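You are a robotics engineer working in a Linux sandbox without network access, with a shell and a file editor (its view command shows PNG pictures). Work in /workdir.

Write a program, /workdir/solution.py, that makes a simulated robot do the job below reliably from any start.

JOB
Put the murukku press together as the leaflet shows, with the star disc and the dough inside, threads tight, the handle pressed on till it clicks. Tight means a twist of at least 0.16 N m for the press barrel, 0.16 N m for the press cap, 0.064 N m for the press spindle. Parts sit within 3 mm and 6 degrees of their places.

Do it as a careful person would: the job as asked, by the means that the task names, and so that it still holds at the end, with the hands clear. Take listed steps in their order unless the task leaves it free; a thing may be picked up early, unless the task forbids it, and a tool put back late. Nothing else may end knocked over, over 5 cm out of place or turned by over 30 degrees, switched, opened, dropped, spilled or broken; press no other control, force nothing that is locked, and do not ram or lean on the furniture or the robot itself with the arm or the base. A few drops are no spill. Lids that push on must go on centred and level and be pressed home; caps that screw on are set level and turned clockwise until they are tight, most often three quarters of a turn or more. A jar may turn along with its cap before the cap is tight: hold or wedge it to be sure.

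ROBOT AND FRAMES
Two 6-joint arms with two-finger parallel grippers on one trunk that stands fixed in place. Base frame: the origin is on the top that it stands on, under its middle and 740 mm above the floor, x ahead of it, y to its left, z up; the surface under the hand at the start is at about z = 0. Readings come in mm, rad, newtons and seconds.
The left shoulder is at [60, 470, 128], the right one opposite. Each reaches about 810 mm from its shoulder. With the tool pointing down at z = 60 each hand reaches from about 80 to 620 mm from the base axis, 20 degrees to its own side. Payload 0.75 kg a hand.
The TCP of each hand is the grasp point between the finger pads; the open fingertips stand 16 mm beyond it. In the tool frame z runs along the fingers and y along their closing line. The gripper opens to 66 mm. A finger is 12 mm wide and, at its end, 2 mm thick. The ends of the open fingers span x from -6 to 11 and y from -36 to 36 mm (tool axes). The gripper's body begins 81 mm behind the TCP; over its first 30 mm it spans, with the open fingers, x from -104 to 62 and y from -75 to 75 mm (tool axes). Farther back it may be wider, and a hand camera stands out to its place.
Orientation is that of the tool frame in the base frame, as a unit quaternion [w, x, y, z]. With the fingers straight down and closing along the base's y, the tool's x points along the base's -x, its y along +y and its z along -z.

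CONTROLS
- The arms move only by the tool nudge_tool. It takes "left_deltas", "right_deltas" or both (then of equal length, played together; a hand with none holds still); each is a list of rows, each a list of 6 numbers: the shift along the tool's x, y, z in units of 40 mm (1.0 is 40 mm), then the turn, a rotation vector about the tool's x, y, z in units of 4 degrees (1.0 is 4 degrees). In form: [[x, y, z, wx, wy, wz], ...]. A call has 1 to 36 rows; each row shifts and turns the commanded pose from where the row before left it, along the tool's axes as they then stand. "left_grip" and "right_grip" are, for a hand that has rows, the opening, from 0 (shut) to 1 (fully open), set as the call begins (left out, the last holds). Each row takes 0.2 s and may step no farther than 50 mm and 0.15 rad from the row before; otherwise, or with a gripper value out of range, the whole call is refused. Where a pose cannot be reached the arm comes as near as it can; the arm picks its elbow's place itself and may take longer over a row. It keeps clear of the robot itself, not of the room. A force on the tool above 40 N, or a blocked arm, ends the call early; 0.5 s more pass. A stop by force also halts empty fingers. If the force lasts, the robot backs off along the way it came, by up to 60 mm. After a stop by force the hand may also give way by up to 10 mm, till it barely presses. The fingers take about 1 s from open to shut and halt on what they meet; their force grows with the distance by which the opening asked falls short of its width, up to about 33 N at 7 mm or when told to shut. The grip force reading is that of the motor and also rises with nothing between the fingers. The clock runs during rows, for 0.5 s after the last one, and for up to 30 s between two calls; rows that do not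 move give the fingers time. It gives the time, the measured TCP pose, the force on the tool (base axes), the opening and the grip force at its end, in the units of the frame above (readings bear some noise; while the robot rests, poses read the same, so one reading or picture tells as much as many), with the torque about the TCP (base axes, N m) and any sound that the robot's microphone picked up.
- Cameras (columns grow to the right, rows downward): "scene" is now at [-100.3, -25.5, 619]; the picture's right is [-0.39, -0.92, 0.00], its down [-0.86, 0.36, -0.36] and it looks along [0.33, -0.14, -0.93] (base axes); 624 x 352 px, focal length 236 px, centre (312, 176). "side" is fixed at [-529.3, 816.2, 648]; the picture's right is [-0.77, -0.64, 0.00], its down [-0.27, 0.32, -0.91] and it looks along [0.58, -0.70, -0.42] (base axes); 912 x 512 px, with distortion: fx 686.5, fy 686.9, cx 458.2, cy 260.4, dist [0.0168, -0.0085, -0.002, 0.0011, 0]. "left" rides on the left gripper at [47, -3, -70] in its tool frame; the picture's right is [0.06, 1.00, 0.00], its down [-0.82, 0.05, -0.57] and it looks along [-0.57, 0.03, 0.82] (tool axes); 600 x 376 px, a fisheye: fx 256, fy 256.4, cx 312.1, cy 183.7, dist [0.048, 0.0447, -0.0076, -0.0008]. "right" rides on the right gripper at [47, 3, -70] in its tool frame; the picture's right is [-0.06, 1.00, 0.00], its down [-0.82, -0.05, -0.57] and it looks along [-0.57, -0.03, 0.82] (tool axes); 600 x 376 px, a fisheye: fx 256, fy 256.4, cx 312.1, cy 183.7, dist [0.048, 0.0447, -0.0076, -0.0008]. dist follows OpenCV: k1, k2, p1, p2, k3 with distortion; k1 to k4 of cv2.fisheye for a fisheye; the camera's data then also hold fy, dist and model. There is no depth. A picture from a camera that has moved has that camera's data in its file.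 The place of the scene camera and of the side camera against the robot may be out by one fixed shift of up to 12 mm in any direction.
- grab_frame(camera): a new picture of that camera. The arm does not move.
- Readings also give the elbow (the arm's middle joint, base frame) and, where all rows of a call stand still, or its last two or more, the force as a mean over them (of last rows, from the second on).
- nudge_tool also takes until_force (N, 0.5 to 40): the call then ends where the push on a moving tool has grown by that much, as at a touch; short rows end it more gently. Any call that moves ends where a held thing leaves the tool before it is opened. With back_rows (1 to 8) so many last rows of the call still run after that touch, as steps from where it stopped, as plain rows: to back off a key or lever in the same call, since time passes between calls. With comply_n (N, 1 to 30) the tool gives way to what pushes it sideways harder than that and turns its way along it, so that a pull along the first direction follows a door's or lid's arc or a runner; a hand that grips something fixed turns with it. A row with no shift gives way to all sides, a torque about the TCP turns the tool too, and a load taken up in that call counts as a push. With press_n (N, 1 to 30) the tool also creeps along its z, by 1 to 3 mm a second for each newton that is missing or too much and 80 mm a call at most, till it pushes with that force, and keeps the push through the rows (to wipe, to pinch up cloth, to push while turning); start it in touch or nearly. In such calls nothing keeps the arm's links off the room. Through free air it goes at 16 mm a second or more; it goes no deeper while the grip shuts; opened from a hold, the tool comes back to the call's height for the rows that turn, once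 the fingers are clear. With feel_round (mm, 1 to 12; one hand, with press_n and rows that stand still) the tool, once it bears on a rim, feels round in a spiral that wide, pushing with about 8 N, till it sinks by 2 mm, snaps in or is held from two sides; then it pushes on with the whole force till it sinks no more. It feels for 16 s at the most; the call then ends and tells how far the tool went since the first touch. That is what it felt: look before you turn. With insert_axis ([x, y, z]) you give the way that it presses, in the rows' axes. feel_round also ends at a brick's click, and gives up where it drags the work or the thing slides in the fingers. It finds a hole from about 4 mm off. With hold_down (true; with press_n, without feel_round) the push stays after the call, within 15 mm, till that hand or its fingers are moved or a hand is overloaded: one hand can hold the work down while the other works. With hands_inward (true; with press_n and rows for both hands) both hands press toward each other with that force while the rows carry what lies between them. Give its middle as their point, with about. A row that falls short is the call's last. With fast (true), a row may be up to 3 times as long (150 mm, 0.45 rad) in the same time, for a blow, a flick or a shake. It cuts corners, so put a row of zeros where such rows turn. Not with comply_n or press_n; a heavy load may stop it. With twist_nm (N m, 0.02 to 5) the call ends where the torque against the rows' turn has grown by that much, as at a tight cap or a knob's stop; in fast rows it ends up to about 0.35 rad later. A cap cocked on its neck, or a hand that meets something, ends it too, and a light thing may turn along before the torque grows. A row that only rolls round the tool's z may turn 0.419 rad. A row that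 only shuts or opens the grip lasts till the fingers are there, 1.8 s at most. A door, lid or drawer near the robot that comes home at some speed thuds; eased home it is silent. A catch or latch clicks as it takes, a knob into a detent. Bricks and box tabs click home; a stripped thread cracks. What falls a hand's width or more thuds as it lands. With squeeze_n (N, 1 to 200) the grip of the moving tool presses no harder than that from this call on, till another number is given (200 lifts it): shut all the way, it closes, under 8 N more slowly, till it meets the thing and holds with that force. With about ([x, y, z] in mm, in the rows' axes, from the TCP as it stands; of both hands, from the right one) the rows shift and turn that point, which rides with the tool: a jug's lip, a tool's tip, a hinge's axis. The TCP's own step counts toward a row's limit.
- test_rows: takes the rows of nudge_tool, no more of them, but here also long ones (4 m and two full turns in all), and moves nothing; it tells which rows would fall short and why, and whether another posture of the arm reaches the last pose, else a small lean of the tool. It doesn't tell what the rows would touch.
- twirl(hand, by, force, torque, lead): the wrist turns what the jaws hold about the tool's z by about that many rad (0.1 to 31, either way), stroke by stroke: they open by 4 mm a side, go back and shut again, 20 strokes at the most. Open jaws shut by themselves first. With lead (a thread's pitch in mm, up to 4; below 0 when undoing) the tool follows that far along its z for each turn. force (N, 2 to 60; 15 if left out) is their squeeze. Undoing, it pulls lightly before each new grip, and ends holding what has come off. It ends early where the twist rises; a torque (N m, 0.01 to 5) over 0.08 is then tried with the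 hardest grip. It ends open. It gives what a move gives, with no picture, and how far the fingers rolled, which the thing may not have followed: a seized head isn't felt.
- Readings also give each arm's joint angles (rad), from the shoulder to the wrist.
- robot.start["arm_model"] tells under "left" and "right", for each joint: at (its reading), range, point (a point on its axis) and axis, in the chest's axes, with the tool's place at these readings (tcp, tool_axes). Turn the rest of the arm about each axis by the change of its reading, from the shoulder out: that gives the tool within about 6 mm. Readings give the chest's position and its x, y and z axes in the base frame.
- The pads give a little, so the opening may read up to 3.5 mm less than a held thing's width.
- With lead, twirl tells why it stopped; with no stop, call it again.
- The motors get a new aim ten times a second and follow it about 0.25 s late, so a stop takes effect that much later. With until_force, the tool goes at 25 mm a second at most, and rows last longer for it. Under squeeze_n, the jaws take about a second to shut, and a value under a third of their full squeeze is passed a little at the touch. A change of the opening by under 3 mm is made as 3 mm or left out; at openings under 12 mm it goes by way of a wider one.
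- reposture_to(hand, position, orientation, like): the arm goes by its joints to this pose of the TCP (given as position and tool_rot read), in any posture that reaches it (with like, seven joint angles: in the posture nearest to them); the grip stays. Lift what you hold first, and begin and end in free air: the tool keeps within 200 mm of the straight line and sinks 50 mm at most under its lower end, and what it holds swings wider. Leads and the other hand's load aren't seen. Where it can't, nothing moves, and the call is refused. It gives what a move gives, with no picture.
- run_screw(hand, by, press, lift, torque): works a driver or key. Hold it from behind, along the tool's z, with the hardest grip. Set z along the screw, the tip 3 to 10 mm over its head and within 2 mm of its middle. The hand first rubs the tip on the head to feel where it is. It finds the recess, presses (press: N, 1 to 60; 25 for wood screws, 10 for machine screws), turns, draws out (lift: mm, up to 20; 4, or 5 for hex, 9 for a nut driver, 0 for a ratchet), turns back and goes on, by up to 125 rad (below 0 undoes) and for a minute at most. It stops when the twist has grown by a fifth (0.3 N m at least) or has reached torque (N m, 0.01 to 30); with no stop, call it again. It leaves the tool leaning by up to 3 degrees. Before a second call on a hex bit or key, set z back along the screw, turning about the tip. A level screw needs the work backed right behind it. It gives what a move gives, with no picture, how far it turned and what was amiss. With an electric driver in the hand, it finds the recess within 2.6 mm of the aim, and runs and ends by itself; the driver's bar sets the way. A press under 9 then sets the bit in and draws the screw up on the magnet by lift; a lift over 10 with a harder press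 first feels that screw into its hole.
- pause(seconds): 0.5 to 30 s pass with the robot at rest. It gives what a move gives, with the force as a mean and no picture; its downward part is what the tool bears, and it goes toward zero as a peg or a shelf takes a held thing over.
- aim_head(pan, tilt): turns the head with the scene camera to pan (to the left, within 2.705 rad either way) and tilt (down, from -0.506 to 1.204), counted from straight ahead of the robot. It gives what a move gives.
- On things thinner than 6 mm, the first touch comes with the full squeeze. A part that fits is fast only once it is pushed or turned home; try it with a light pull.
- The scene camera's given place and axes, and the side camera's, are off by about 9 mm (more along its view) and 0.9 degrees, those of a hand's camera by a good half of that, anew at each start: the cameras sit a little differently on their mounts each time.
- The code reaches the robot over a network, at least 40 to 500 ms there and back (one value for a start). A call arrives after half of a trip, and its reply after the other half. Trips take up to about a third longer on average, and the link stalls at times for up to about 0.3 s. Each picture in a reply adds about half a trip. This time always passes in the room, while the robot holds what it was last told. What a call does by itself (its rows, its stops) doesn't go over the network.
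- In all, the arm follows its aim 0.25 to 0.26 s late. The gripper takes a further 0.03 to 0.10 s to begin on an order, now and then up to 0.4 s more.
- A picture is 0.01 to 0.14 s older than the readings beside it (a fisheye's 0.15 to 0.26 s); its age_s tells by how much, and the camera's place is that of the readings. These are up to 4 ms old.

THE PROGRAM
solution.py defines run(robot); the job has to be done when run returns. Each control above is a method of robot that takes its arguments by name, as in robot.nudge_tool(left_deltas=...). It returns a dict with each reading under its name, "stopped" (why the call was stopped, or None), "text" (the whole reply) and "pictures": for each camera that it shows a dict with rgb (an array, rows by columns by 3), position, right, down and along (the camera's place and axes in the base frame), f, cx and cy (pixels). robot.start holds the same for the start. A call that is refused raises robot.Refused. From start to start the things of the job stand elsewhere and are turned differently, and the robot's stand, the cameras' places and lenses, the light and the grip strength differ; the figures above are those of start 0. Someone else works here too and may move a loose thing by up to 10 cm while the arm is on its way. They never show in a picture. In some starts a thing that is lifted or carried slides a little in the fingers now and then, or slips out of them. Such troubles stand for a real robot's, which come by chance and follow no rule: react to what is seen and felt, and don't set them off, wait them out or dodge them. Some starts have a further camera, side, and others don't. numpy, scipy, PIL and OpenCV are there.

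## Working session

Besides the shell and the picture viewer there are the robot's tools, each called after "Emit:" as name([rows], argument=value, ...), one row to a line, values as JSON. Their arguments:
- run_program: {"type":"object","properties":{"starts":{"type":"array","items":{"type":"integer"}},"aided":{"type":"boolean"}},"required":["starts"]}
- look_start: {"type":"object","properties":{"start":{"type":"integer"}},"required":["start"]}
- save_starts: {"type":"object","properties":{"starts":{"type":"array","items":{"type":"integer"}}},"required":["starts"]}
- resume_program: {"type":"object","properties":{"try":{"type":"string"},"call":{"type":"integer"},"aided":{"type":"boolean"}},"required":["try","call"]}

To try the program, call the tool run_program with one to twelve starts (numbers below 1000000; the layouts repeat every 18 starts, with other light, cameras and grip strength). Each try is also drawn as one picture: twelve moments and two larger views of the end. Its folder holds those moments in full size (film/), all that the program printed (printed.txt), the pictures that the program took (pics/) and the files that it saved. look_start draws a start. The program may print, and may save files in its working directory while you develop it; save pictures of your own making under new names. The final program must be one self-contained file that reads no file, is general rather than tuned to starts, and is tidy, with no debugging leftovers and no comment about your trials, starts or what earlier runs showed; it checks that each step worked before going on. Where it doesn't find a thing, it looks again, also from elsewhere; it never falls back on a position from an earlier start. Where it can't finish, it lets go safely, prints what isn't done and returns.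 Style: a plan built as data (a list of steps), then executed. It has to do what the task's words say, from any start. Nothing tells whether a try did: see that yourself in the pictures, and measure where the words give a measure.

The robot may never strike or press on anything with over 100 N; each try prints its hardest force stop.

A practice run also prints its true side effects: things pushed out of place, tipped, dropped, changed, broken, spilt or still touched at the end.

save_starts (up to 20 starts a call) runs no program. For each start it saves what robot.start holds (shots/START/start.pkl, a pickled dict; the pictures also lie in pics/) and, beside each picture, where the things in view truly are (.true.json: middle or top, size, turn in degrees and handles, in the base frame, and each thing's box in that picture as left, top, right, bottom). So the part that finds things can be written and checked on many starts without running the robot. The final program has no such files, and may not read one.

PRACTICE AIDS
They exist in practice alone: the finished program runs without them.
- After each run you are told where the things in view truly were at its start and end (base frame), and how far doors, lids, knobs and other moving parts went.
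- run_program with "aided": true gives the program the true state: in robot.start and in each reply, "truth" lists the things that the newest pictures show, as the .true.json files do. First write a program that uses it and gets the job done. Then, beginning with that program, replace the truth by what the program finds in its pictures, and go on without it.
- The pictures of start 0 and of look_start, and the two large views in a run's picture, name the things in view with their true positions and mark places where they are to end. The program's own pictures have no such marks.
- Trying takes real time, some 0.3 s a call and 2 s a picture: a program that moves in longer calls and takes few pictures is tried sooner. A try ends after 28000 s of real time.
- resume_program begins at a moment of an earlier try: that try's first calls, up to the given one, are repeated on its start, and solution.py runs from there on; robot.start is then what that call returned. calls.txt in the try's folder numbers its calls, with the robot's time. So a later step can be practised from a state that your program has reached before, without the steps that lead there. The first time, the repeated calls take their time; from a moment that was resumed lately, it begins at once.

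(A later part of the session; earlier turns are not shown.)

```bash
cd /workdir && ls -la . src dev && wc -l src/*.py && cat build.py && cat src/10_head.py src/20_picture.py
```

```text
.:
total 156
drwxr-xr-x 11 agent agent   4096 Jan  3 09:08 .
drwxr-xr-x 22 root  root    4096 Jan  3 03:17 ..
-rwxr-xr-x  1 agent agent    278 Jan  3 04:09 build.py
drwxr-xr-x  2 agent agent   4096 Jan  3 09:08 dev
-rwxr-xr-x  1 agent agent    869 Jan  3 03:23 mont.py
drwxr-xr-x  2 agent agent   4096 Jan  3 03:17 pics
drwxr-xr-x 37 agent agent   4096 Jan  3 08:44 runs
-rwxr-xr-x  1 agent agent   1139 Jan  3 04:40 sheet.py
drwxr-xr-x 20 agent agent   4096 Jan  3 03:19 shots
-rw-r--r--  1 agent agent 100242 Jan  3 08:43 solution.py
drwxr-xr-x  2 agent agent   4096 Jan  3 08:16 src
drwxr-xr-x  2 agent agent   4096 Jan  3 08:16 src_v1
drwxr-xr-x  2 agent agent   4096 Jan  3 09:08 src_v2
drwxr-xr-x  3 agent agent   4096 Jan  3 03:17 start0
drwxr-xr-x  2 agent agent   4096 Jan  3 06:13 v

dev:
total 104616
drwxr-xr-x  2 agent agent     4096 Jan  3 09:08 .
drwxr-xr-x 11 agent agent     4096 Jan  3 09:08 ..
-rw-r--r--  1 agent agent 97581591 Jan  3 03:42 ba.pkl
-rw-r--r--  1 agent agent     1769 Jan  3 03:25 base0.py
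-rw-r--r--  1 agent agent      434 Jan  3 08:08 c_barrel.py
-rw-r--r--  1 agent agent      543 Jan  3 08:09 c_dough.py
-rw-r--r--  1 agent agent      621 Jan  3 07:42 c_handle.py
-rw-r--r--  1 agent agent     1034 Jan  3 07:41 c_handle0.py
-rw-r--r--  1 agent agent      434 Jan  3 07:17 c_spindle.py
-rw-r--r--  1 agent agent     2392 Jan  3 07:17 calib.py
-rw-r--r--  1 agent agent     2476 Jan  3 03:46 colours.py
-rw-r--r--  1 agent agent     3302 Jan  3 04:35 e1.py
-rw-r--r--  1 agent agent     1703 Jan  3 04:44 e2.py
-rw-r--r--  1 agent agent     1251 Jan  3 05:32 e3.py
-rw-r--r--  1 agent agent     3860 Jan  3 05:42 e4.py
-rw-r--r--  1 agent agent      935 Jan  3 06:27 e5.py
-rw-r--r--  1 agent agent      620 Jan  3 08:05 e6.py
-rw-r--r--  1 agent agent     1076 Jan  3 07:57 e7.py
-rw-r--r--  1 agent agent     4304 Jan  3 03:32 eng.py
-rw-r--r--  1 agent agent     1182 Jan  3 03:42 errmodel.py
-rw-r--r--  1 agent agent     1358 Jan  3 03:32 fing.py
-rw-r--r--  1 agent agent     2668 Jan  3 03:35 fing2.py
-rw-r--r--  1 agent agent  6055444 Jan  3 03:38 fits.pkl
-rw-r--r--  1 agent agent  3217116 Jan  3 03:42 fits2.pkl
-rw-r--r--  1 agent agent     2160 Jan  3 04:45 fric.py
-rw-r--r--  1 agent agent     6905 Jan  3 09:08 hook.py
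-rw-r--r--  1 agent agent     1034 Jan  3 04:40 joints.py
-rw-r--r--  1 agent agent     1077 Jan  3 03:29 kin0.py
-rw-r--r--  1 agent agent    35313 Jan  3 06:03 layouts.pkl
-rw-r--r--  1 agent agent     3178 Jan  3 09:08 lib.py
-rw-r--r--  1 agent agent      684 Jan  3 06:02 mkworlds.py
-rw-r--r--  1 agent agent     2011 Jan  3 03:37 mounts.pkl
-rw-r--r--  1 agent agent     6645 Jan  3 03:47 posefit.py
-rw-r--r--  1 agent agent     1870 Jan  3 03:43 prof.py
-rw-r--r--  1 agent agent     1351 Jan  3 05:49 r1.py
-rw-r--r--  1 agent agent     3665 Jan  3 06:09 r2.py
-rw-r--r--  1 agent agent     6681 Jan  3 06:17 r3.py
-rw-r--r--  1 agent agent     4664 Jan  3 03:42 shapeba.py
-rwxr-xr-x  1 agent agent      362 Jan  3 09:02 show.sh
-rw-r--r--  1 agent agent      222 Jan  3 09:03 stack.py
-rw-r--r--  1 agent agent     1602 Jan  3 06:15 stiff.py
-rw-r--r--  1 agent agent      315 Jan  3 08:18 sub.py
-rw-r--r--  1 agent agent      574 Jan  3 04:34 t1.py
-rw-r--r--  1 agent agent     1761 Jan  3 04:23 t2.py
-rw-r--r--  1 agent agent      424 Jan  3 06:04 t3.py
-rw-r--r--  1 agent agent      599 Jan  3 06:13 t4.py
-rw-r--r--  1 agent agent     1082 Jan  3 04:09 t_disc.py
-rw-r--r--  1 agent agent      350 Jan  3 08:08 t_lay.py
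-rw-r--r--  1 agent agent     1488 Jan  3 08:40 t_move.py
-rw-r--r--  1 agent agent      843 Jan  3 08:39 t_occ.py
-rw-r--r--  1 agent agent      474 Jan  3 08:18 t_reach.py
-rw-r--r--  1 agent agent     1460 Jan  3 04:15 t_replay.py
-rw-r--r--  1 agent agent      378 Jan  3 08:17 t_room.py
-rw-r--r--  1 agent agent     2011 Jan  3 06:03 t_wedge.py
-rw-r--r--  1 agent agent     1927 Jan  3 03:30 vis0.py

src:
total 120
drwxr-xr-x  2 agent agent  4096 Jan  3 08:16 .
drwxr-xr-x 11 agent agent  4096 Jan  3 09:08 ..
-rw-r--r--  1 agent agent  5717 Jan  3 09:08 10_head.py
-rw-r--r--  1 agent agent  7827 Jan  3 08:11 20_picture.py
-rw-r--r--  1 agent agent 12859 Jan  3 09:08 30_shapes.py
-rw-r--r--  1 agent agent 10185 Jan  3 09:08 40_belief.py
-rw-r--r--  1 agent agent 18466 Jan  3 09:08 50_world.py
-rw-r--r--  1 agent agent 14393 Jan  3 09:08 60_arm.py
-rw-r--r--  1 agent agent 31831 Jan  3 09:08 70_job.py
   173 src/10_head.py
   150 src/20_picture.py
   241 src/30_shapes.py
   213 src/40_belief.py
   353 src/50_world.py
   267 src/60_arm.py
   691 src/70_job.py
  2088 total
#!/usr/bin/env python3
"""build.py [dev-file ...]: concatenate src/*.py (and development add-ons) into solution.py"""
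import sys,glob
parts=[open(f).read().strip('\n') for f in sorted(glob.glob('src/*.py'))+sys.argv[1:]]
open('solution.py','w').write('\n\n\n'.join(parts)+'\n')
"""Assemble the murukku press: ring, star disc, barrel, dough, piston, cap, spindle, handle.

The joint readings are some degrees off, so one filter estimates the arms' errors, the cameras'
mounts and the poses of all things from the outlines that the pictures show. The job itself is
the list PLAN at the end of this file. Units are mm, rad and N; z points up.
"""
import contextlib
import functools
import itertools
import typing

import cv2
import numpy as np
from scipy.linalg import block_diag
from scipy.spatial.transform import Rotation

DEG = np.pi / 180
EX, EY, EZ = np.eye(3)
SIDE = {"left": 1, "right": -1}


class Failed(Exception):
    """A step did not work out."""


# ---------------------------------------------------------------------------------------------
# Geometry
# ---------------------------------------------------------------------------------------------

def rot(vector):
    return cv2.Rodrigues(np.array(vector, float).reshape(3, 1))[0]


def rotvec(matrix):
    return Rotation.from_matrix(matrix).as_rotvec()


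def norm(v):
    return np.linalg.norm(v, axis=-1)


def unit(v):
    return v / (norm(v)[..., None] + 1e-12)


def wrap(angle, period=2 * np.pi):
    return (angle + period / 2) % period - period / 2


def heading(angle):
    return np.array([np.cos(angle), np.sin(angle), 0.0])


def ramp(x, zero, one):
    return np.clip((x - zero) / (one - zero), 0, 1)


def twists(point, axes=np.eye(3)):
    """Twists (velocity at the origin, turn) of shifts along axes and turns about them at point."""
    return np.block([[axes, np.cross(point, axes.T).T], [np.zeros((3, 3)), axes]])


class Pose:
    def __init__(self, p=(0, 0, 0), R=np.eye(3)):
        self.p, self.R = np.array(p, float), R

    def __matmul__(self, other):
        if isinstance(other, Pose):
            return Pose(self.p + self.R @ other.p, self.R @ other.R)
        return np.asarray(other) @ self.R.T + self.p

    def local(self, points):
        return (points - self.p) @ self.R

    def inv(self):
        return Pose(-self.p @ self.R, self.R.T)

    def shifted(self, shift):
        return Pose(self.p + shift, self.R)

    def raised(self, dz):
        return self.shifted(dz * EZ)

    def moved(self, step):
        return Pose(self.p + step[:3], rot(step[3:]) @ self.R)

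    def step_to(self, other):
        return np.r_[other.p - self.p, rotvec(other.R @ self.R.T)]

    @property
    def yaw(self):
        return np.arctan2(-self.R[0, 1], self.R[1, 1])

    @property
    def tilt(self):
        return np.arccos(np.clip(self.R[2, 2], -1, 1))


def lattice(xs, ys, zs):
    return np.stack(np.meshgrid(xs, ys, zs, indexing="ij"), -1).reshape(-1, 3).astype(float)


def circle(radius, z, count=20):
    angle = (np.arange(count) + 0.3) * 2 * np.pi / count
    return np.c_[radius * np.cos(angle), radius * np.sin(angle), np.full(count, z)]


def spaced(low, high, pitch):
    return np.linspace(low, high, int(np.ceil((high - low) / pitch)) + 1)


def upright(p, yaw=0.0):
    return Pose(p, rot(yaw * EZ))


def hand_at(p, yaw, pitch=0.0):
    """Tool pose with the fingers down, its camera facing yaw, then pitched up toward yaw."""
    return Pose(p, rot(yaw * EZ) @ rot(-pitch * EY) @ np.diag([-1.0, 1.0, -1.0]))


def levelled(pose):
    """The tool pose nearest to this one that has both fingertips at one height."""
    fingers = pose.R[:, 2]
    return hand_at(pose.p, pose.yaw, np.arctan2(fingers @ heading(pose.yaw), -fingers[2]))


class Tube:
    """Solid of revolution about the z axis of frame."""

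    def __init__(self, inner, outer, low, high, frame=Pose()):
        self.inner, self.outer, self.low, self.high, self.frame = inner, outer, low, high, frame

    def cuts(self, a, b, skin=0.3):
        """Which of the segments a-b pass through the solid."""
        a = self.frame.local(a)
        d = self.frame.local(b) - a
        dz = np.where(abs(d[:, 2]) < 1e-9, 1e-9, d[:, 2])
        ends = (self.low + skin - a[:, 2]) / dz, (self.high - skin - a[:, 2]) / dz
        t0, t1 = np.maximum(np.minimum(*ends), 0), np.minimum(np.maximum(*ends), 1)
        near = np.clip(-(a[:, :2] * d[:, :2]).sum(1) / ((d[:, :2] ** 2).sum(1) + 1e-9), t0, t1)
        r0, r1, least = (norm(a[:, :2] + d[:, :2] * t[:, None]) for t in (t0, t1, near))
        in_wall = np.maximum(r0, r1) > self.inner + skin if self.inner else True
        return (t1 > t0) & (least < self.outer - skin) & in_wall

    def distance(self, points):
        p = self.frame.local(points)
        out = np.c_[norm(p[:, :2]) - self.outer, np.maximum(self.low - p[:, 2], p[:, 2] - self.high)]
        return norm(np.maximum(out, 0)) + np.minimum(out.max(1), 0)

    def surface(self):
        count = max(6, int(self.outer / 2))
        return self.frame @ np.vstack([circle(self.outer, z, count) for z in spaced(self.low, self.high, 16)])


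class Box:
    def __init__(self, low, high, frame=Pose()):
        self.low, self.high, self.frame = np.array(low, float), np.array(high, float), frame

    def cuts(self, a, b, skin=0.3):
        a = self.frame.local(a)
        d = self.frame.local(b) - a
        d = np.where(abs(d) < 1e-9, 1e-9, d)
        ends = (self.low + skin - a) / d, (self.high - skin - a) / d
        return np.minimum(np.maximum(*ends).min(1), 1) > np.maximum(np.minimum(*ends).max(1), 0)

    def distance(self, points):
        p = self.frame.local(points)
        out = np.maximum(self.low - p, p - self.high)
        return norm(np.maximum(out, 0)) + np.minimum(out.max(1), 0)

    def surface(self):
        points = lattice(*[spaced(low, high, 18) for low, high in zip(self.low, self.high)])
        return self.frame @ points[((points == self.low) | (points == self.high)).any(1)]
# ---------------------------------------------------------------------------------------------
# Pictures
# ---------------------------------------------------------------------------------------------

def band(x, a, b, c, d):
    return ramp(x, a, b) * ramp(x, d, c)


# How well a pixel fits a material, from log(R/G), log(B/G) and log(G), each less the table's.
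MATERIALS = {
    "table": lambda a, b, g: band(a, -0.2, -0.1, 0.1, 0.2) * ramp(b, -0.22, -0.1) * ramp(g, -1.0, -0.6),
    "brass": lambda a, b, g: band(a, 0.05, 0.15, 0.68, 0.82) * ramp(b, -0.5, -0.72),
    "yellow": lambda a, b, g: band(a, 0.05, 0.15, 0.65, 0.78) * ramp(b, -0.65, -0.85),
    "red": lambda a, b, g: ramp(a, 0.6, 0.85) * ramp(b, -0.62, -0.45),
    "orange": lambda a, b, g: band(a, 0.5, 0.65, 1.0, 1.15) * ramp(b, -0.4, -0.55),
    "brown": lambda a, b, g: band(a, 0.5, 0.62, 1.05, 1.25) * ramp(g, 0.1, -0.15) * ramp(b, -0.9, -0.7),
    "wood": lambda a, b, g: band(a, 0.25, 0.35, 0.58, 0.7) * band(b, -0.9, -0.75, -0.4, -0.28),
    "dough": lambda a, b, g: band(a, 0.1, 0.2, 0.43, 0.53) * band(b, -0.8, -0.66, -0.42, -0.3),
    "grey": lambda a, b, g: (band(a, 0.06, 0.15, 0.32, 0.42) * band(b, -0.48, -0.36, -0.12, -0.04)
                             * ramp(g, -0.6, -0.25)),
    "white": lambda a, b, g: band(a, 0.06, 0.15, 0.34, 0.42) * ramp(b, -0.45, -0.36) * ramp(g, 0.2, 0.4),
    "dark": lambda a, b, g: ramp(g, -0.3, -0.8) * ramp(a, 0.5, 0.35),
    "lit": lambda a, b, g: ramp(g, -0.75, -0.35),
    "bright": lambda a, b, g: ramp(g, -0.1, 0.3),
    "cool": lambda a, b, g: ramp(b, -0.5, -0.35) * ramp(a, 0.5, 0.38),
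}


class Picture:
    """One camera frame: its lens, its colours and its edges. Points are in the camera's axes."""

    def __init__(self, camera, data, table_colour=None):
        self.camera, self.rgb = camera, data["rgb"]
        self.height, self.width = self.rgb.shape[:2]
        self.lens = np.array(data["dist"]) if data.get("model") == "fisheye" else None
        self.focal = np.array([data["f"], data.get("fy", data["f"])])
        self.centre = np.array([data["cx"], data["cy"]])
        axes = np.stack([data["right"], data["down"], data["along"]], 1)
        self.given = Pose(data["position"], Rotation.from_matrix(axes).as_matrix())
        image = self.rgb.astype(np.float32)
        r, g, b = np.moveaxis(cv2.GaussianBlur(image, (0, 0), 0.7), 2, 0)
        self.tones = np.dstack([(r + g + b) / 3, r - b, g - (r + b) / 2])
        colour = np.dstack([np.log((r + 4) / (g + 4)), np.log((b + 4) / (g + 4)), np.log(g + 4)])
        self.table_colour = self._table_colour(colour, table_colour)
        self.colour = colour - self.table_colour
        self.maps = {}
        self.usable = np.zeros((self.height, self.width), np.uint8)
        self.usable[3:-3, 3:-3] = 1
        if self.lens is not None:
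            rows, columns = np.indices(self.usable.shape)
            self.usable[np.hypot(columns - self.centre[0], rows - self.centre[1]) > 285] = 0

    @staticmethod
    def _table_colour(colour, earlier):
        """The table top is the bluest large surface; it serves as the white balance."""
        pixels = colour[::3, ::3].reshape(-1, 3)
        pixels = pixels[pixels[:, 2] > 3.8]
        blueness = pixels[:, 1] - pixels[:, 0]
        level = np.percentile(blueness, 95) if len(pixels) else 0
        if level < 0.12:
            return np.float32([-0.19, 0.15, 4.6]) if earlier is None else earlier
        return np.median(pixels[abs(blueness - level + 0.03) < 0.08], axis=0)

    def material(self, name):
        if name not in self.maps:
            channels = np.moveaxis(self.colour, 2, 0)
            fits = [MATERIALS[m](*channels) for m in name.split("|")]
            self.maps[name] = np.max(fits, axis=0).astype(np.float32)
        return self.maps[name]

    def over_table(self, pixels):
        top = cv2.morphologyEx((self.material("table") > 0.7).astype(np.uint8), cv2.MORPH_OPEN, np.ones((7, 7)))
        if top.any():
            cv2.fillConvexPoly(top, cv2.convexHull(cv2.findNonZero(top)), 1)
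        return self.sample(top & self.usable, pixels, cv2.INTER_NEAREST) > 0

    def grain(self, blur):
        """The direction of the edges, as cosine and sine of twice the normal's angle."""
        if blur not in self.maps:
            dy, dx = np.gradient(self.tones, axis=(0, 1))
            grain = np.dstack([(dx * dx - dy * dy).sum(2), (2 * dx * dy).sum(2)])
            grain = cv2.GaussianBlur(grain / (norm(grain)[..., None] + 25), (0, 0), blur)
            self.maps[blur] = grain * max(1, blur / 2)
        return self.maps[blur]

    def _bend(self, angle):
        k, square = self.lens, angle * angle
        return angle * (1 + square * (k[0] + square * (k[1] + square * (k[2] + square * k[3]))))

    def project(self, X):
        if self.lens is None:
            scale = 1 / np.maximum(X[..., 2], 1e-3)
        else:
            off = np.hypot(X[..., 0], X[..., 1]) + 1e-9
            angle = np.arctan2(off, X[..., 2])
            scale = (self._bend(np.minimum(angle, 1.4)) + np.maximum(angle - 1.4, 0)) / off
        return self.centre + self.focal * X[..., :2] * scale[..., None]

    def ray(self, pixels):
        x = (np.asarray(pixels, float) - self.centre) / self.focal
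        if self.lens is None:
            return unit(np.concatenate([x, np.ones_like(x[..., :1])], -1))
        angles = np.linspace(0, 1.4, 400)
        angle = np.interp(norm(x), self._bend(angles), angles)[..., None]
        return np.concatenate([unit(x) * np.sin(angle), np.cos(angle)], -1)

    @staticmethod
    def sample(image, pixels, how=cv2.INTER_LINEAR):
        count = pixels.size // 2
        sheet = np.zeros((count // 256 + 1, 256, 2), np.float32)
        sheet.reshape(-1, 2)[:count] = np.clip(pixels, -9, 9999).reshape(-1, 2)
        values = cv2.remap(image, sheet, None, how).reshape(-1, *image.shape[2:])
        return values[:count].reshape(pixels.shape[:-1] + image.shape[2:])

    def shows(self, pixels):
        return self.sample(self.usable, pixels, cv2.INTER_NEAREST) > 0

    def blank(self, outline):
        """Leave out what lies within a closed outline."""
        mask = np.zeros_like(self.usable)
        cv2.fillPoly(mask, [np.round(np.clip(self.project(outline), -3000, 3000)).astype(np.int32)], 1)
        self.usable[cv2.dilate(mask, np.ones((7, 7), np.uint8)) > 0] = 0

    def across(self, X, T):
        """Pixels of the points X, and the tangents T and outward normals as they show there."""
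        at = self.project(X)
        along = unit(self.project(X + 0.05 * T) - at)
        return at, along, np.stack([-along[..., 1], along[..., 0]], -1)

    def edges(self, X, T, reach):
        """Seek an edge across each outline point; give its plane through the lens and a weight."""
        at, along, out = self.across(X, T)
        steps = np.arange(-reach - 1, reach + 1.01, 0.5)
        grid = (at[:, None, None] + out[:, None, None] * steps[:, None, None]
                + along[:, None, None] * np.array([[-1.0], [0.0], [1.0]]))
        tones = self.sample(self.tones, grid).mean(2)
        slope, steps = norm(tones[:, 2:] - tones[:, :-2]), steps[1:-1]
        middle = slope[:, 1:-1]
        peaks = (middle >= slope[:, 2:]) & (middle > slope[:, :-2])
        merit = peaks * np.sqrt(middle) * np.exp(-(steps[1:-1] / reach) ** 2)
        i, k = np.arange(len(X)), merit.argmax(1) + 1
        before, top, after = slope[i, k - 1], slope[i, k], slope[i, k + 1]
        offset = steps[k] + np.clip(0.25 * (before - after) / np.minimum(before - 2 * top + after, -1e-6),
                                    -0.5, 0.5)
        edge = at + out * offset[:, None]
        ray = self.ray(edge)
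        planes = unit(np.cross(ray, self.ray(edge + 0.5 * along)))
        return planes, ramp(top, 2, 9) * (merit.max(1) > 0)
```

```bash
cd /workdir && cat src/30_shapes.py src/40_belief.py
```

```text
# ---------------------------------------------------------------------------------------------
# The things: origin at the middle of the underside, z along the axis
# ---------------------------------------------------------------------------------------------

def rim(radius, z, hole=False, frame=Pose()):
    """A circular edge. Outlines give points and tangents that have the material on their left."""
    def outline(eye, spacing):
        points = circle(radius, z, int(np.clip(2 * np.pi * radius / spacing, 10, 80)))
        tangents = unit(np.cross(EZ, points)) * np.sign(frame.local(eye)[2] - z) * (-1 if hole else 1)
        return frame @ points, tangents @ frame.R.T
    return outline


def wall(radius, low, high, frame=Pose(), flare=0.0):
    """The two side lines of a cylinder as the eye sees them; flare widens it toward its high end."""
    def outline(eye, spacing):
        eye = frame.local(eye)
        away, abreast = np.hypot(*eye[:2]), radius + flare * (eye[2] - low) / (high - low)
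        if away < 1.25 * abs(abreast):
            return np.zeros((0, 3)), np.zeros((0, 3))
        seen = (high - low) * away / norm(eye - (low + high) / 2 * EZ)
        count = int(np.clip(seen / spacing, 1, 25))
        shares = (np.arange(count)[:, None] + 0.5) / count
        points, tangents = [], []
        for side in (1, -1):
            out = heading(np.arctan2(eye[1], eye[0]) + side * np.arccos(abreast / away))
            along = flare * out + (high - low) * EZ
            points.append(radius * out + low * EZ + shares * along)
            tangents.append(np.tile(side * unit(along), (count, 1)))
        return frame @ np.vstack(points), np.vstack(tangents) @ frame.R.T
    return outline


def line(a, b):
    a, b = np.array(a, float), np.array(b, float)

    def outline(eye, spacing):
        count = int(np.clip(norm(b - a) / spacing / 1.3, 2, 25))
        return a + np.outer((np.arange(count) + 0.5) / count, b - a), np.tile(unit(b - a), (count, 1))
    return outline


def chain(*corners):
    return [line(a, b) for a, b in zip(corners, corners[1:])]


def half_turned(corners):
    return [(-x, -y, z) for x, y, z in corners]


class Shape:
    """Solids hide and obstruct, outlines are fitted to edges, patches are matched by colour.

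    Patches off the solids tell what lies round the thing where it rests, which is in the pose
    given by rest, turned about the vertical. It looks the same again after a turn by period.
    """

    def __init__(self, height, solids, outlines=(), patches=(), period=None, rest=Pose()):
        self.height, self.solids, self.outlines, self.period, self.rest = height, solids, outlines, period, rest
        self.patches = [(material, np.vstack(points)) for material, *points in patches]
        self.own = [patch for patch in self.patches if self.distance(patch[1]).mean() < 1.5]

    def cuts(self, a, b, skin=0.3):
        return np.any([solid.cuts(a, b, skin) for solid in self.solids], axis=0)

    def distance(self, points):
        return np.min([solid.distance(points) for solid in self.solids], axis=0)

    def surface(self):
        return np.vstack([solid.surface() for solid in self.solids])

    def bounds(self):
        return self.surface.min(0) - 4, self.surface.max(0) + 4

    def gap(self, points, far=40):
        """Least distance of the points from the shape, up to far."""
        near = points[((points > self.bounds[0] - far) & (points < self.bounds[1] + far)).all(1)]
        return self.distance(near).min(initial=far) if len(near) else far


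class Squashed(Shape):
    """A soft thing's shape, narrowed along its y."""

    def __init__(self, shape, ratio):
        self.scale = np.array([1, ratio, 1])
        super().__init__(shape.height, shape.solids, [functools.partial(self._outline, o) for o in shape.outlines],
                         [(material, points * self.scale) for material, points in shape.own])

    def _outline(self, outline, eye, spacing):
        points, tangents = outline(eye / self.scale, spacing)
        return points * self.scale, unit(tangents * self.scale)

    def cuts(self, a, b, skin=0.3):
        return super().cuts(a / self.scale, b / self.scale, skin)


def board(length, extras=()):
    x, y = length / 2, 40
    corners = [(x, y), (-x, y), (-x, -y), (x, -y), (x, y)]
    along = np.linspace(8 - x, x - 8, 9)
    return Shape(
        10, [Box((-x, -y, 0), (x, y, 10)), *extras],
        [edge for z in (0, 10) for edge in chain(*[c + (z,) for c in corners])],
        [("wood", lattice(along, [-33, 33], [10])),
         ("wood", lattice([6 - x, x - 6], [-30, -22, 22, 30], [10])),
         ("table", lattice(along, [-50, 50], [3])),
         ("table", lattice([-x - 10, x + 10], [-25, 0, 25], [3]))], period=np.pi)


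def toppled(name, rest, patches):
    shape = SHAPES[name]
    return Shape(shape.height, shape.solids, shape.outlines, patches, 2 * np.pi, rest)


def crest(radius, zs):
    """Points on the -x side of a cylinder."""
    return np.array([z * EZ - radius * heading(angle) for z in zs for angle in (-0.6, 0, 0.6)])


WING_TOP = [(33, -4, 15), (54, -4, 24), (62, -4, 20), (62, 4, 20), (54, 4, 24), (33, 4, 15)]
WING_SLOPE = Pose((54, 0, 24), rot(-23.2 * DEG * EY))
BAR = [Pose((0, 0, 23.4), rot(turn * DEG * EY)) for turn in (90, -90)]
SOCKET = Pose((-75, 0, 12))
LEAFLET_FACE = Pose((0, 0, 0), rot(31 * DEG * EY))

SHAPES = {
    "ring": Shape(
        15,
        [Tube(25.4, 30, 0, 12), Tube(28, 30, 12, 15), Tube(17.5, 30, 0, 4)]
        + [solid for turn in (Pose(), upright((0, 0, 0), np.pi)) for solid in (
            Box((30, -4, 0), (62, 4, 14), turn), Box((-25, -4, -10), (0, 4, 0), turn @ WING_SLOPE),
            Box((48, -4, 0), (62, 4, 20), turn))],
        [rim(30, 15), rim(30, 0), rim(17.5, 4, hole=True), wall(30, 1, 14),
         *chain(*WING_TOP), *chain(*half_turned(WING_TOP))],
        [("brass", circle(21, 4.4, 12), circle(28.8, 15.4), circle(30.4, 8)),
         ("brass", [(s * x, 0, z) for s in (1, -1) for x, z in ((38, 18), (45, 21), (52, 24), (57, 23))]),
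         ("table|brass", circle(9, 2, 8)),
         ("table", lattice([-48, 48], [-16, 16], [8]), lattice([-16, 0, 16], [-39, 39], [6]))], period=np.pi),
    "disc": Shape(
        3, [Tube(0, 24.5, 0, 3)], [rim(24.5, 3), rim(24.5, 0)],
        [("yellow", circle(14, 3, 10), circle(20.5, 3)), ("table|wood|grey|dark", circle(30, 1))]),
    "barrel": Shape(
        105, [Tube(23.2, 25, 0, 91), Tube(23.2, 24.3, 91, 105)],
        [rim(23.2, 105.2, hole=True), rim(24.3, 105.3), wall(25.1, 10, 88), rim(25, 0)],
        [("dark", circle(8, 105, 8), circle(17, 105, 14)), ("lit", circle(24, 105.4, 24)),
         ("cool", circle(24, 105.4)), ("lit", circle(33, 105))]),
    "dough": Shape(
        70, [Tube(0, 18.7, 4, 66), Tube(0, 14.9, 0, 70)],
        [rim(18.7, 66), rim(14.9, 70.3), rim(18.7, 4), wall(18.8, 5, 64)],
        [("dough", circle(6, 70.4, 6), circle(12, 70.4, 12)), ("dough|wood", circle(19.1, 45), circle(19.1, 20)),
         ("bright", circle(9, 72, 10)), ("cool", circle(27, 66), circle(30, 6))]),
    "piston": Shape(
        31, [Tube(0, 21, 0, 18), Tube(0, 7, 18, 31)], [rim(21, 18), rim(21, 0), wall(21, 1, 17), rim(7, 31)],
        [("red", circle(11, 18.4, 8), circle(17, 18.4, 14)), ("cool", circle(27, 15))]),
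    "cap": Shape(
        26, [Tube(4.5, 28.5, 0, 15), Tube(4.5, 10, 15, 23), Tube(7, 10, 23, 26)],
        [rim(28.5, 15), rim(28.8, 0), wall(28.8, 1, 14), rim(10, 26), rim(7, 26, hole=True)],
        [("brass", circle(24, 15.4)), ("brass", circle(14, 15.4, 12)), ("table|dark", circle(36, 12))]),
    "spindle": Shape(
        101, [Tube(0, 4, 0, 97), Tube(0, 2.7, 97, 101), Tube(0, 10.8, 72.4, 87.2)],
        [rim(10.8, 87.2), rim(10.8, 72.4), wall(11, 73, 86), wall(4, 3, 70), wall(4.1, 88, 96), rim(2.7, 101)],
        [("grey", circle(6.5, 87.6, 8), circle(9, 87.6, 12)), ("table|wood|brass", circle(15.5, 84))]),
    "handle": Shape(
        32, [Tube(0, 8.8, 0, 16)] + [solid for half in BAR for solid in (
            Tube(0, 7.4, 0, 50, half), Tube(0, 8.4, 0, 6, half), Tube(0, 8.5, 42, 50, half), Tube(0, 6, 50, 55, half))],
        [rim(8.9, 0), wall(8.9, 1, 11)] + [outline for half in BAR for outline in (
            wall(8.9, 0, 20, half, -1.6), wall(7.3, 20, 50, half, 1.6), wall(8.9, 50, 55, half, -2.9),
            rim(6, 55, frame=half))],
        [("brown", lattice(np.linspace(-36, 36, 7), [-3, 3], [32.4])),
         ("brown", lattice([-50, -46, 46, 50], [-2, 2], [32.4])),
         ("table|wood|grey", lattice([-44, -28, 28, 44], [-15, 15], [24])),
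         ("table|wood|grey", lattice([-63, 63], [-3, 3], [24]))], period=np.pi),
    "saucer": Shape(12, [Tube(0, 40, 0, 5), Tube(55, 61.1, 10.5, 12)], [rim(61.1, 12)],
                    [("grey", circle(44, 9), circle(55, 12.4)), ("table", circle(69, 10))]),
    "disc holder": board(250, [Tube(0, 12, 10, 26, Pose((x, 0, 0))) for x in (-83, 0, 83)]
                         + [Tube(0, 24.5, 26, 28.5, Pose((x, 0, 0))) for x in (-83, 83)]),
    "spindle holder": board(220, [Tube(4.5, 14, -2, 26, SOCKET), Tube(0, 3.5, 10, 22, Pose((40, 0, 0)))]),
    "leaflet": Shape(
        0, [Box((0, -210, 0), (5, 210, 310), LEAFLET_FACE), Box((0, -210, 0), (190, 210, 4))], [],
        [("white", LEAFLET_FACE @ lattice([-1], np.linspace(-196, 196, 11), [14])),
         ("table", lattice([-14], np.linspace(-196, 196, 11), [0])),
         ("white", LEAFLET_FACE @ lattice([-1], [-196, 196], [14, 40, 70, 100])),
         ("table|dark", LEAFLET_FACE @ lattice([-1], [-228, 228], [10, 30, 55, 80]))], period=2 * np.pi),
}

TOPPLED = {
    "dough": toppled("dough", Pose((-35, 0, 18.7), rot(90 * DEG * EY)), [
        ("dough", crest(19.1, [10, 22, 35, 48, 60])), ("bright", crest(21, [15, 35, 55])),
        ("cool", lattice([0], [-27, 27], [10, 35, 60]), lattice([-4], [-8, 8], [-12, 82]))]),
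    "spindle": toppled("spindle", Pose((-60, 0, 4), rot(84.6 * DEG * EY)), [
        ("grey", crest(4.3, np.linspace(6, 66, 6))), ("grey", crest(11.1, [75, 80, 85])),
        ("table|wood", lattice([0], [-9, 9], np.linspace(6, 62, 5))),
        ("table|wood", lattice([0], [-17, 17], [76, 84]), lattice([0], [-10, 10], [97]))]),
    "handle": toppled("handle", Pose((0, 20, 8.8), rot(90 * DEG * EX)), [
        ("brown", lattice(np.linspace(-48, 48, 9), [8.9], [21, 26])), ("brass", lattice([-4, 0, 4], [9.2], [3, 7, 10])),
        ("table|wood|grey", lattice([-44, -28, 28, 44], [0], [8, 39]), lattice([-63, 63], [0], [21, 26]))]),
}

# Corners of one finger at opening 0 (tool axes): tip, tip's far corner, far edge, outer edge.
TIP, FAR_TIP, FAR_EDGE, OUTER_EDGE = np.array(
    [(8.71, 0.42, 16.32), (-1.03, -0.13, 14.94), (-23.29, 6.1, -45.35), (16.5, 20.21, -25.38)])


def both_fingers(points, width):
    return [(points + width / 2 * EY) * (1, side, 1) for side in (1, -1)]


def open_fingers(width):
    """The fingers as the camera on the same hand sees them."""
    corners = TIP + 0.7 * (OUTER_EDGE - TIP), TIP, FAR_TIP, FAR_TIP + 0.75 * (FAR_EDGE - FAR_TIP)
    one, other = both_fingers(np.array(corners), width)
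    inside = np.vstack([np.linspace(TIP + (-4, 1, -6), FAR_EDGE + (4, 2, 12), 10),
                        np.linspace(TIP + (0, 1, -10), OUTER_EDGE + (-2, -5, 10), 8)])
    beside = np.vstack([np.linspace(FAR_TIP + (-3, -3, 0), FAR_EDGE + (0, -6, 15), 10),
                        np.linspace(TIP + (0, 3, 3), OUTER_EDGE + (-1, -2, 14), 8)])
    return Shape(0, [Box((0, 0, -90), (1, 1, -89))], chain(*one) + chain(*other[::-1]),
                 [("dark", *both_fingers(inside, width)), ("lit", *both_fingers(beside, width))])


def finger_outlines(width):
    corners = np.array([TIP, OUTER_EDGE + (1, -3, 3), (22, 50, -22), (22, 55, -60), (-30, 60, -66),
                        (-30, 7, -66), FAR_EDGE, FAR_TIP, TIP])
    return both_fingers(np.vstack([np.linspace(a, b, 10) for a, b in zip(corners, corners[1:])]), width)


@functools.lru_cache(maxsize=None)
def hand_shape(width):
    """The gripper in the tool's axes, with the camera block on its -x side."""
    def finger(x0, x1, y0, y1, z0, z1):
        return [Box((x0, width / 2 + y0, z0), (x1, width / 2 + y1, z1)),
                Box((x0, -width / 2 - y1, z0), (x1, -width / 2 - y0, z1))]
    return Shape(0, finger(-5, 11, 0, 6, 2, 16) + finger(-10, 14, 0, 13, -12, 2) + finger(-16, 17, 0, 21, -27, -12)
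                 + finger(-24, 20, 4, 32, -50, -27) + finger(-27, 20, 6, 42, -81, -50)
                 + [Box((-35, -75, -112), (25, 75, -81)), Box((-110, -22, -145), (-20, 22, -95)),
                    Box((25, -16, -100), (62, 16, -64)), Box((-32, -34, -235), (32, 34, -112))])


MAST = Shape(0, [Tube(0, 50, 0, 44), Tube(0, 38, 44, 105),
                 Box((-19, -19, -10), (19, 19, 520), Pose((-15, 0, 105), rot(-18.2 * DEG * EY)))])
# ---------------------------------------------------------------------------------------------
# Estimation
# ---------------------------------------------------------------------------------------------

def spread(across, height=None, tilt=0.0, yaw=None):
    """Standard deviations of a pose, from mm and degrees."""
    height, yaw = across if height is None else height, tilt if yaw is None else yaw
    return np.array([across, across, height, tilt * DEG, tilt * DEG, yaw * DEG])


class Belief:
    """Mean and covariance of all that is estimated. It also serves as the frame of the table."""

    pose = Pose()

    def __init__(self):
        self.x, self.P = np.zeros(0), np.zeros((0, 0))

    def add(self, sigma):
        self.x = np.r_[self.x, np.zeros(len(sigma))]
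        self.P = block_diag(self.P, np.diag(np.square(sigma)))
        return slice(len(self.x) - len(sigma), len(self.x))

    def jacobian(self):
        return np.zeros((6, len(self.x)))

    def update(self, evidence, prior=None):
        """Kalman step from a prior; each item is (Jacobian, information, gradient) at the present mean."""
        x, P = prior or (self.x, self.P)
        information, pull = np.zeros_like(P), np.zeros_like(x)
        for J, N, gradient in evidence:
            information += J.T @ N @ J
            pull += J.T @ (N @ J @ (self.x - x) - gradient)
        P = np.linalg.solve(np.eye(len(x)) + P @ information, P)
        self.x, self.P = x + P @ pull, (P + P.T) / 2


class Frame:
    """An estimated pose: a small correction of a base pose, in the axes of a parent frame."""

    def __init__(self, belief, base=None, sigma=np.zeros(6), parent=None):
        self.belief, self.block = belief, belief.add(sigma)
        self.base, self.parent = base, parent or belief

    @property
    def own(self):
        return self.base.moved(self.belief.x[self.block])

    @property
    def pose(self):
        return self.parent.pose @ self.own

    def jacobian(self):
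        J, parent = self.parent.jacobian(), self.parent.pose
        J[:, self.block] += twists(parent @ self.own.p, parent.R)
        return J

    def relative(self, other):
        """Jacobian of this frame's motion against another, in this frame's axes."""
        pose = self.pose
        return np.linalg.solve(twists(pose.p, pose.R), self.jacobian() - other.jacobian())

    def fade(self, keep, sigma):
        belief = self.belief
        belief.x[self.block] *= keep
        belief.P[self.block] *= keep
        belief.P[:, self.block] *= keep
        belief.P[self.block, self.block] += np.diag(np.square(sigma))

    def put(self, base, sigma, parent=None):
        self.base, self.parent = base, parent or self.belief
        self.fade(0, sigma)

    def loosen(self, sigma, about=(0, 0, 0)):
        """Add doubt in this frame's axes; the turns are about its point given by about."""
        own = self.own
        G = np.linalg.solve(twists(own.p), twists(own @ about, own.R))
        self.belief.P[self.block, self.block] += G @ np.diag(np.square(sigma)) @ G.T

    def attach(self, parent):
        """Hang this frame on another one without changing what is known of it."""
        belief, pose = self.belief, self.pose
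        F = np.eye(len(belief.x))
        F[self.block] = np.linalg.solve(twists(pose.p, parent.pose.R), self.jacobian() - parent.jacobian())
        belief.P = F @ belief.P @ F.T
        belief.x[self.block] = 0
        self.base, self.parent = parent.pose.inv() @ pose, parent

    def observe(self, other, pose, sigma):
        """Take in that this frame has the given pose in the other; sigma is in its own axes."""
        error = (other.pose @ pose).step_to(self.pose).reshape(2, 3) @ self.pose.R
        N = np.diag(1 / np.square(sigma))
        self.belief.update([(self.relative(other), N, N @ error.ravel())])


class Thing(Frame):
    def __init__(self, belief, name, shape):
        super().__init__(belief)
        self.name, self.shape = name, shape
        self.as_found = True    # what lies round it still looks as its shape tells
        self.enclosed = False   # shut away in the press
        self.missed = False     # the last picture of its place did not show it
        self.fallen = False     # it may lie anyhow

    @property
    def top(self):
        return self.pose @ (self.shape.height * EZ)

    def unsettle(self, across, turn=0):
        """Add the doubt that it may have been pushed along the table."""
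        self.fade(1, spread(across, 0, 0, turn * bool(self.shape.period)))


class Sight:
    """What one picture should show of one thing. Points are in the thing's axes."""

    def __init__(self, thing, picture, camera, blockers, shape=None, pose=None):
        self.thing, self.picture, self.camera = thing, picture, camera
        shape, pose = shape or thing.shape, pose or thing.pose
        self.view = camera.pose.inv() @ pose
        eye, middle = self.view.inv().p, shape.height / 2 * EZ
        self.pixel = norm(eye - middle) / picture.focal[0]
        outlines = [outline(eye, 3 * self.pixel) for outline in shape.outlines] + [(np.zeros((0, 3)),) * 2]
        X, T = (np.vstack(part) for part in zip(*outlines))
        patches = shape.patches if thing.as_found else shape.own
        points = np.vstack([X] + [p for _, p in patches])
        seen = picture.shows(picture.project(self.view @ points))
        if seen.any():
            seen &= ~shape.cuts(points, eye[None])
            for other, at in blockers:
                if other is not shape:
                    into = at.inv() @ pose
                    seen &= ~other.cuts(into @ points, (into @ eye)[None])
        seen_X, *seen_patches = np.split(seen, np.cumsum([len(X)] + [len(p) for _, p in patches])[:-1])
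        self.patches = [(m, p[s]) for (m, p), s in zip(patches, seen_patches) if s.sum() >= 3]
        self.coverage = np.concatenate(seen_patches[:max(len(shape.own), 1)]).mean()
        outward = unit(np.cross(X - eye, T)) * self.pixel
        free = [~shape.cuts(2 * (X + d * outward) - eye, eye[None], 0) for d in (0.8, 3, -3)]
        seen_X &= free[0] | ~(free[1] | free[2])
        self.X, self.T = X[seen_X], T[seen_X]
        self.fitting = 0.0

    @property
    def telling(self):
        return self.coverage > 0.25 and len(self.X) >= 10 and bool(self.patches)

    def _pixels(self, points, steps):
        turns = self.view.R @ Rotation.from_rotvec(steps[:, 3:]).as_matrix()
        return self.picture.project(points @ turns.transpose(0, 2, 1) + (self.view @ steps[:, :3])[:, None])

    def colour_match(self, steps):
        """From 0 to 1, for each of some steps away from the expected pose."""
        picture = self.picture
        shares = [picture.sample(picture.material(material), self._pixels(points, steps)).mean(1)
                  for material, points in self.patches] or [np.zeros(len(steps))]
        return np.exp(np.log(0.05 + 0.95 * np.array(shares)).mean(0))

    def edge_match(self, steps, blur=1):
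        if len(self.X) < 8:
            return np.zeros(len(steps))
        some = slice(None, None, 1 + len(self.X) // 70)
        x, y = self.picture.across(self.view @ self.X[some], self.T[some] @ self.view.R.T)[2].T
        grain = self.picture.sample(self.picture.grain(blur), self._pixels(self.X[some], steps))
        return np.clip(grain[..., 0] * (x * x - y * y) + grain[..., 1] * 2 * x * y, -0.2, 1).mean(1)

    def search(self, covariance):
        """The step within a covariance that matches best, by ever closer sampling, and its match."""
        random = np.random.default_rng(0)
        values, axes = np.linalg.eigh(covariance)
        root = (axes * np.sqrt(np.maximum(values, 0))).T
        probes = self.patches[0][1]
        width = norm(norm(self._pixels(probes, root) - self._pixels(probes, 0 * root)).mean(1))
        best, scale = np.zeros((1, 6)), 1.4
        while True:
            count = 900 if scale > 1 else 300
            draws = best[random.integers(len(best), size=count)] + scale * random.normal(size=(count, 6))
            draws = np.vstack([best, draws])
            blur = 1 if scale * width < 5 else 2 if scale * width < 12 else 4
            merit = (self.colour_match(draws @ root) + self.edge_match(draws @ root, blur)
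                     - 0.006 * (draws ** 2).sum(1))
            best = draws[np.argsort(-merit)[:12]]
            if scale * width < 1.2:
                step = best[:1] @ root
                return step[0], (self.colour_match(step) + self.edge_match(step))[0]
            scale *= 0.55

    def _evidence(self, X, planes, weights, soft=np.inf):
        view = self.camera.pose.inv() @ self.thing.pose
        points, normals = view @ X, planes @ view.R
        gain = self.picture.focal[0] / norm(points)
        miss = (planes * points).sum(1) * gain
        weights = weights / (1 + (miss / soft) ** 2) ** 2
        A = np.c_[normals * gain[:, None], np.cross(X, normals) * gain[:, None], np.ones(len(X))]
        N, gradient = A.T @ (A * weights[:, None]), A.T @ (miss * weights)
        # Flaws of the shape and the edges' bias limit what a single picture can tell.
        limit = np.eye(7) + N * np.r_[spread(0.15 * self.pixel + 0.05, tilt=0.3), 0.3] ** 2
        N, gradient = np.linalg.solve(limit, N), np.linalg.solve(limit, gradient)
        return (self.thing.relative(self.camera), N[:6, :6], gradient[:6]), miss

    def rough_evidence(self, step):
        """That the thing shows, within a few pixels, as it would after this step."""
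        X = np.vstack([self.X, self.patches[0][1]])
        X = X[np.linspace(0, len(X) - 1, 12).astype(int)]
        rays = self.view @ (Pose().moved(step) @ X)
        planes = np.vstack([unit(np.cross(rays, axis)) for axis in (EX, EY)])
        return self._evidence(np.vstack([X, X]), planes, np.full(len(planes), 1 / 9))[0]

    def edge_evidence(self, reach):
        self.view = self.camera.pose.inv() @ self.thing.pose
        planes, weights = self.picture.edges(self.view @ self.X, self.T @ self.view.R.T, reach)
        evidence, miss = self._evidence(self.X, planes, weights, soft=0.7 * reach)
        self.fitting = np.mean((abs(miss) < 1) * weights)
        return evidence
```

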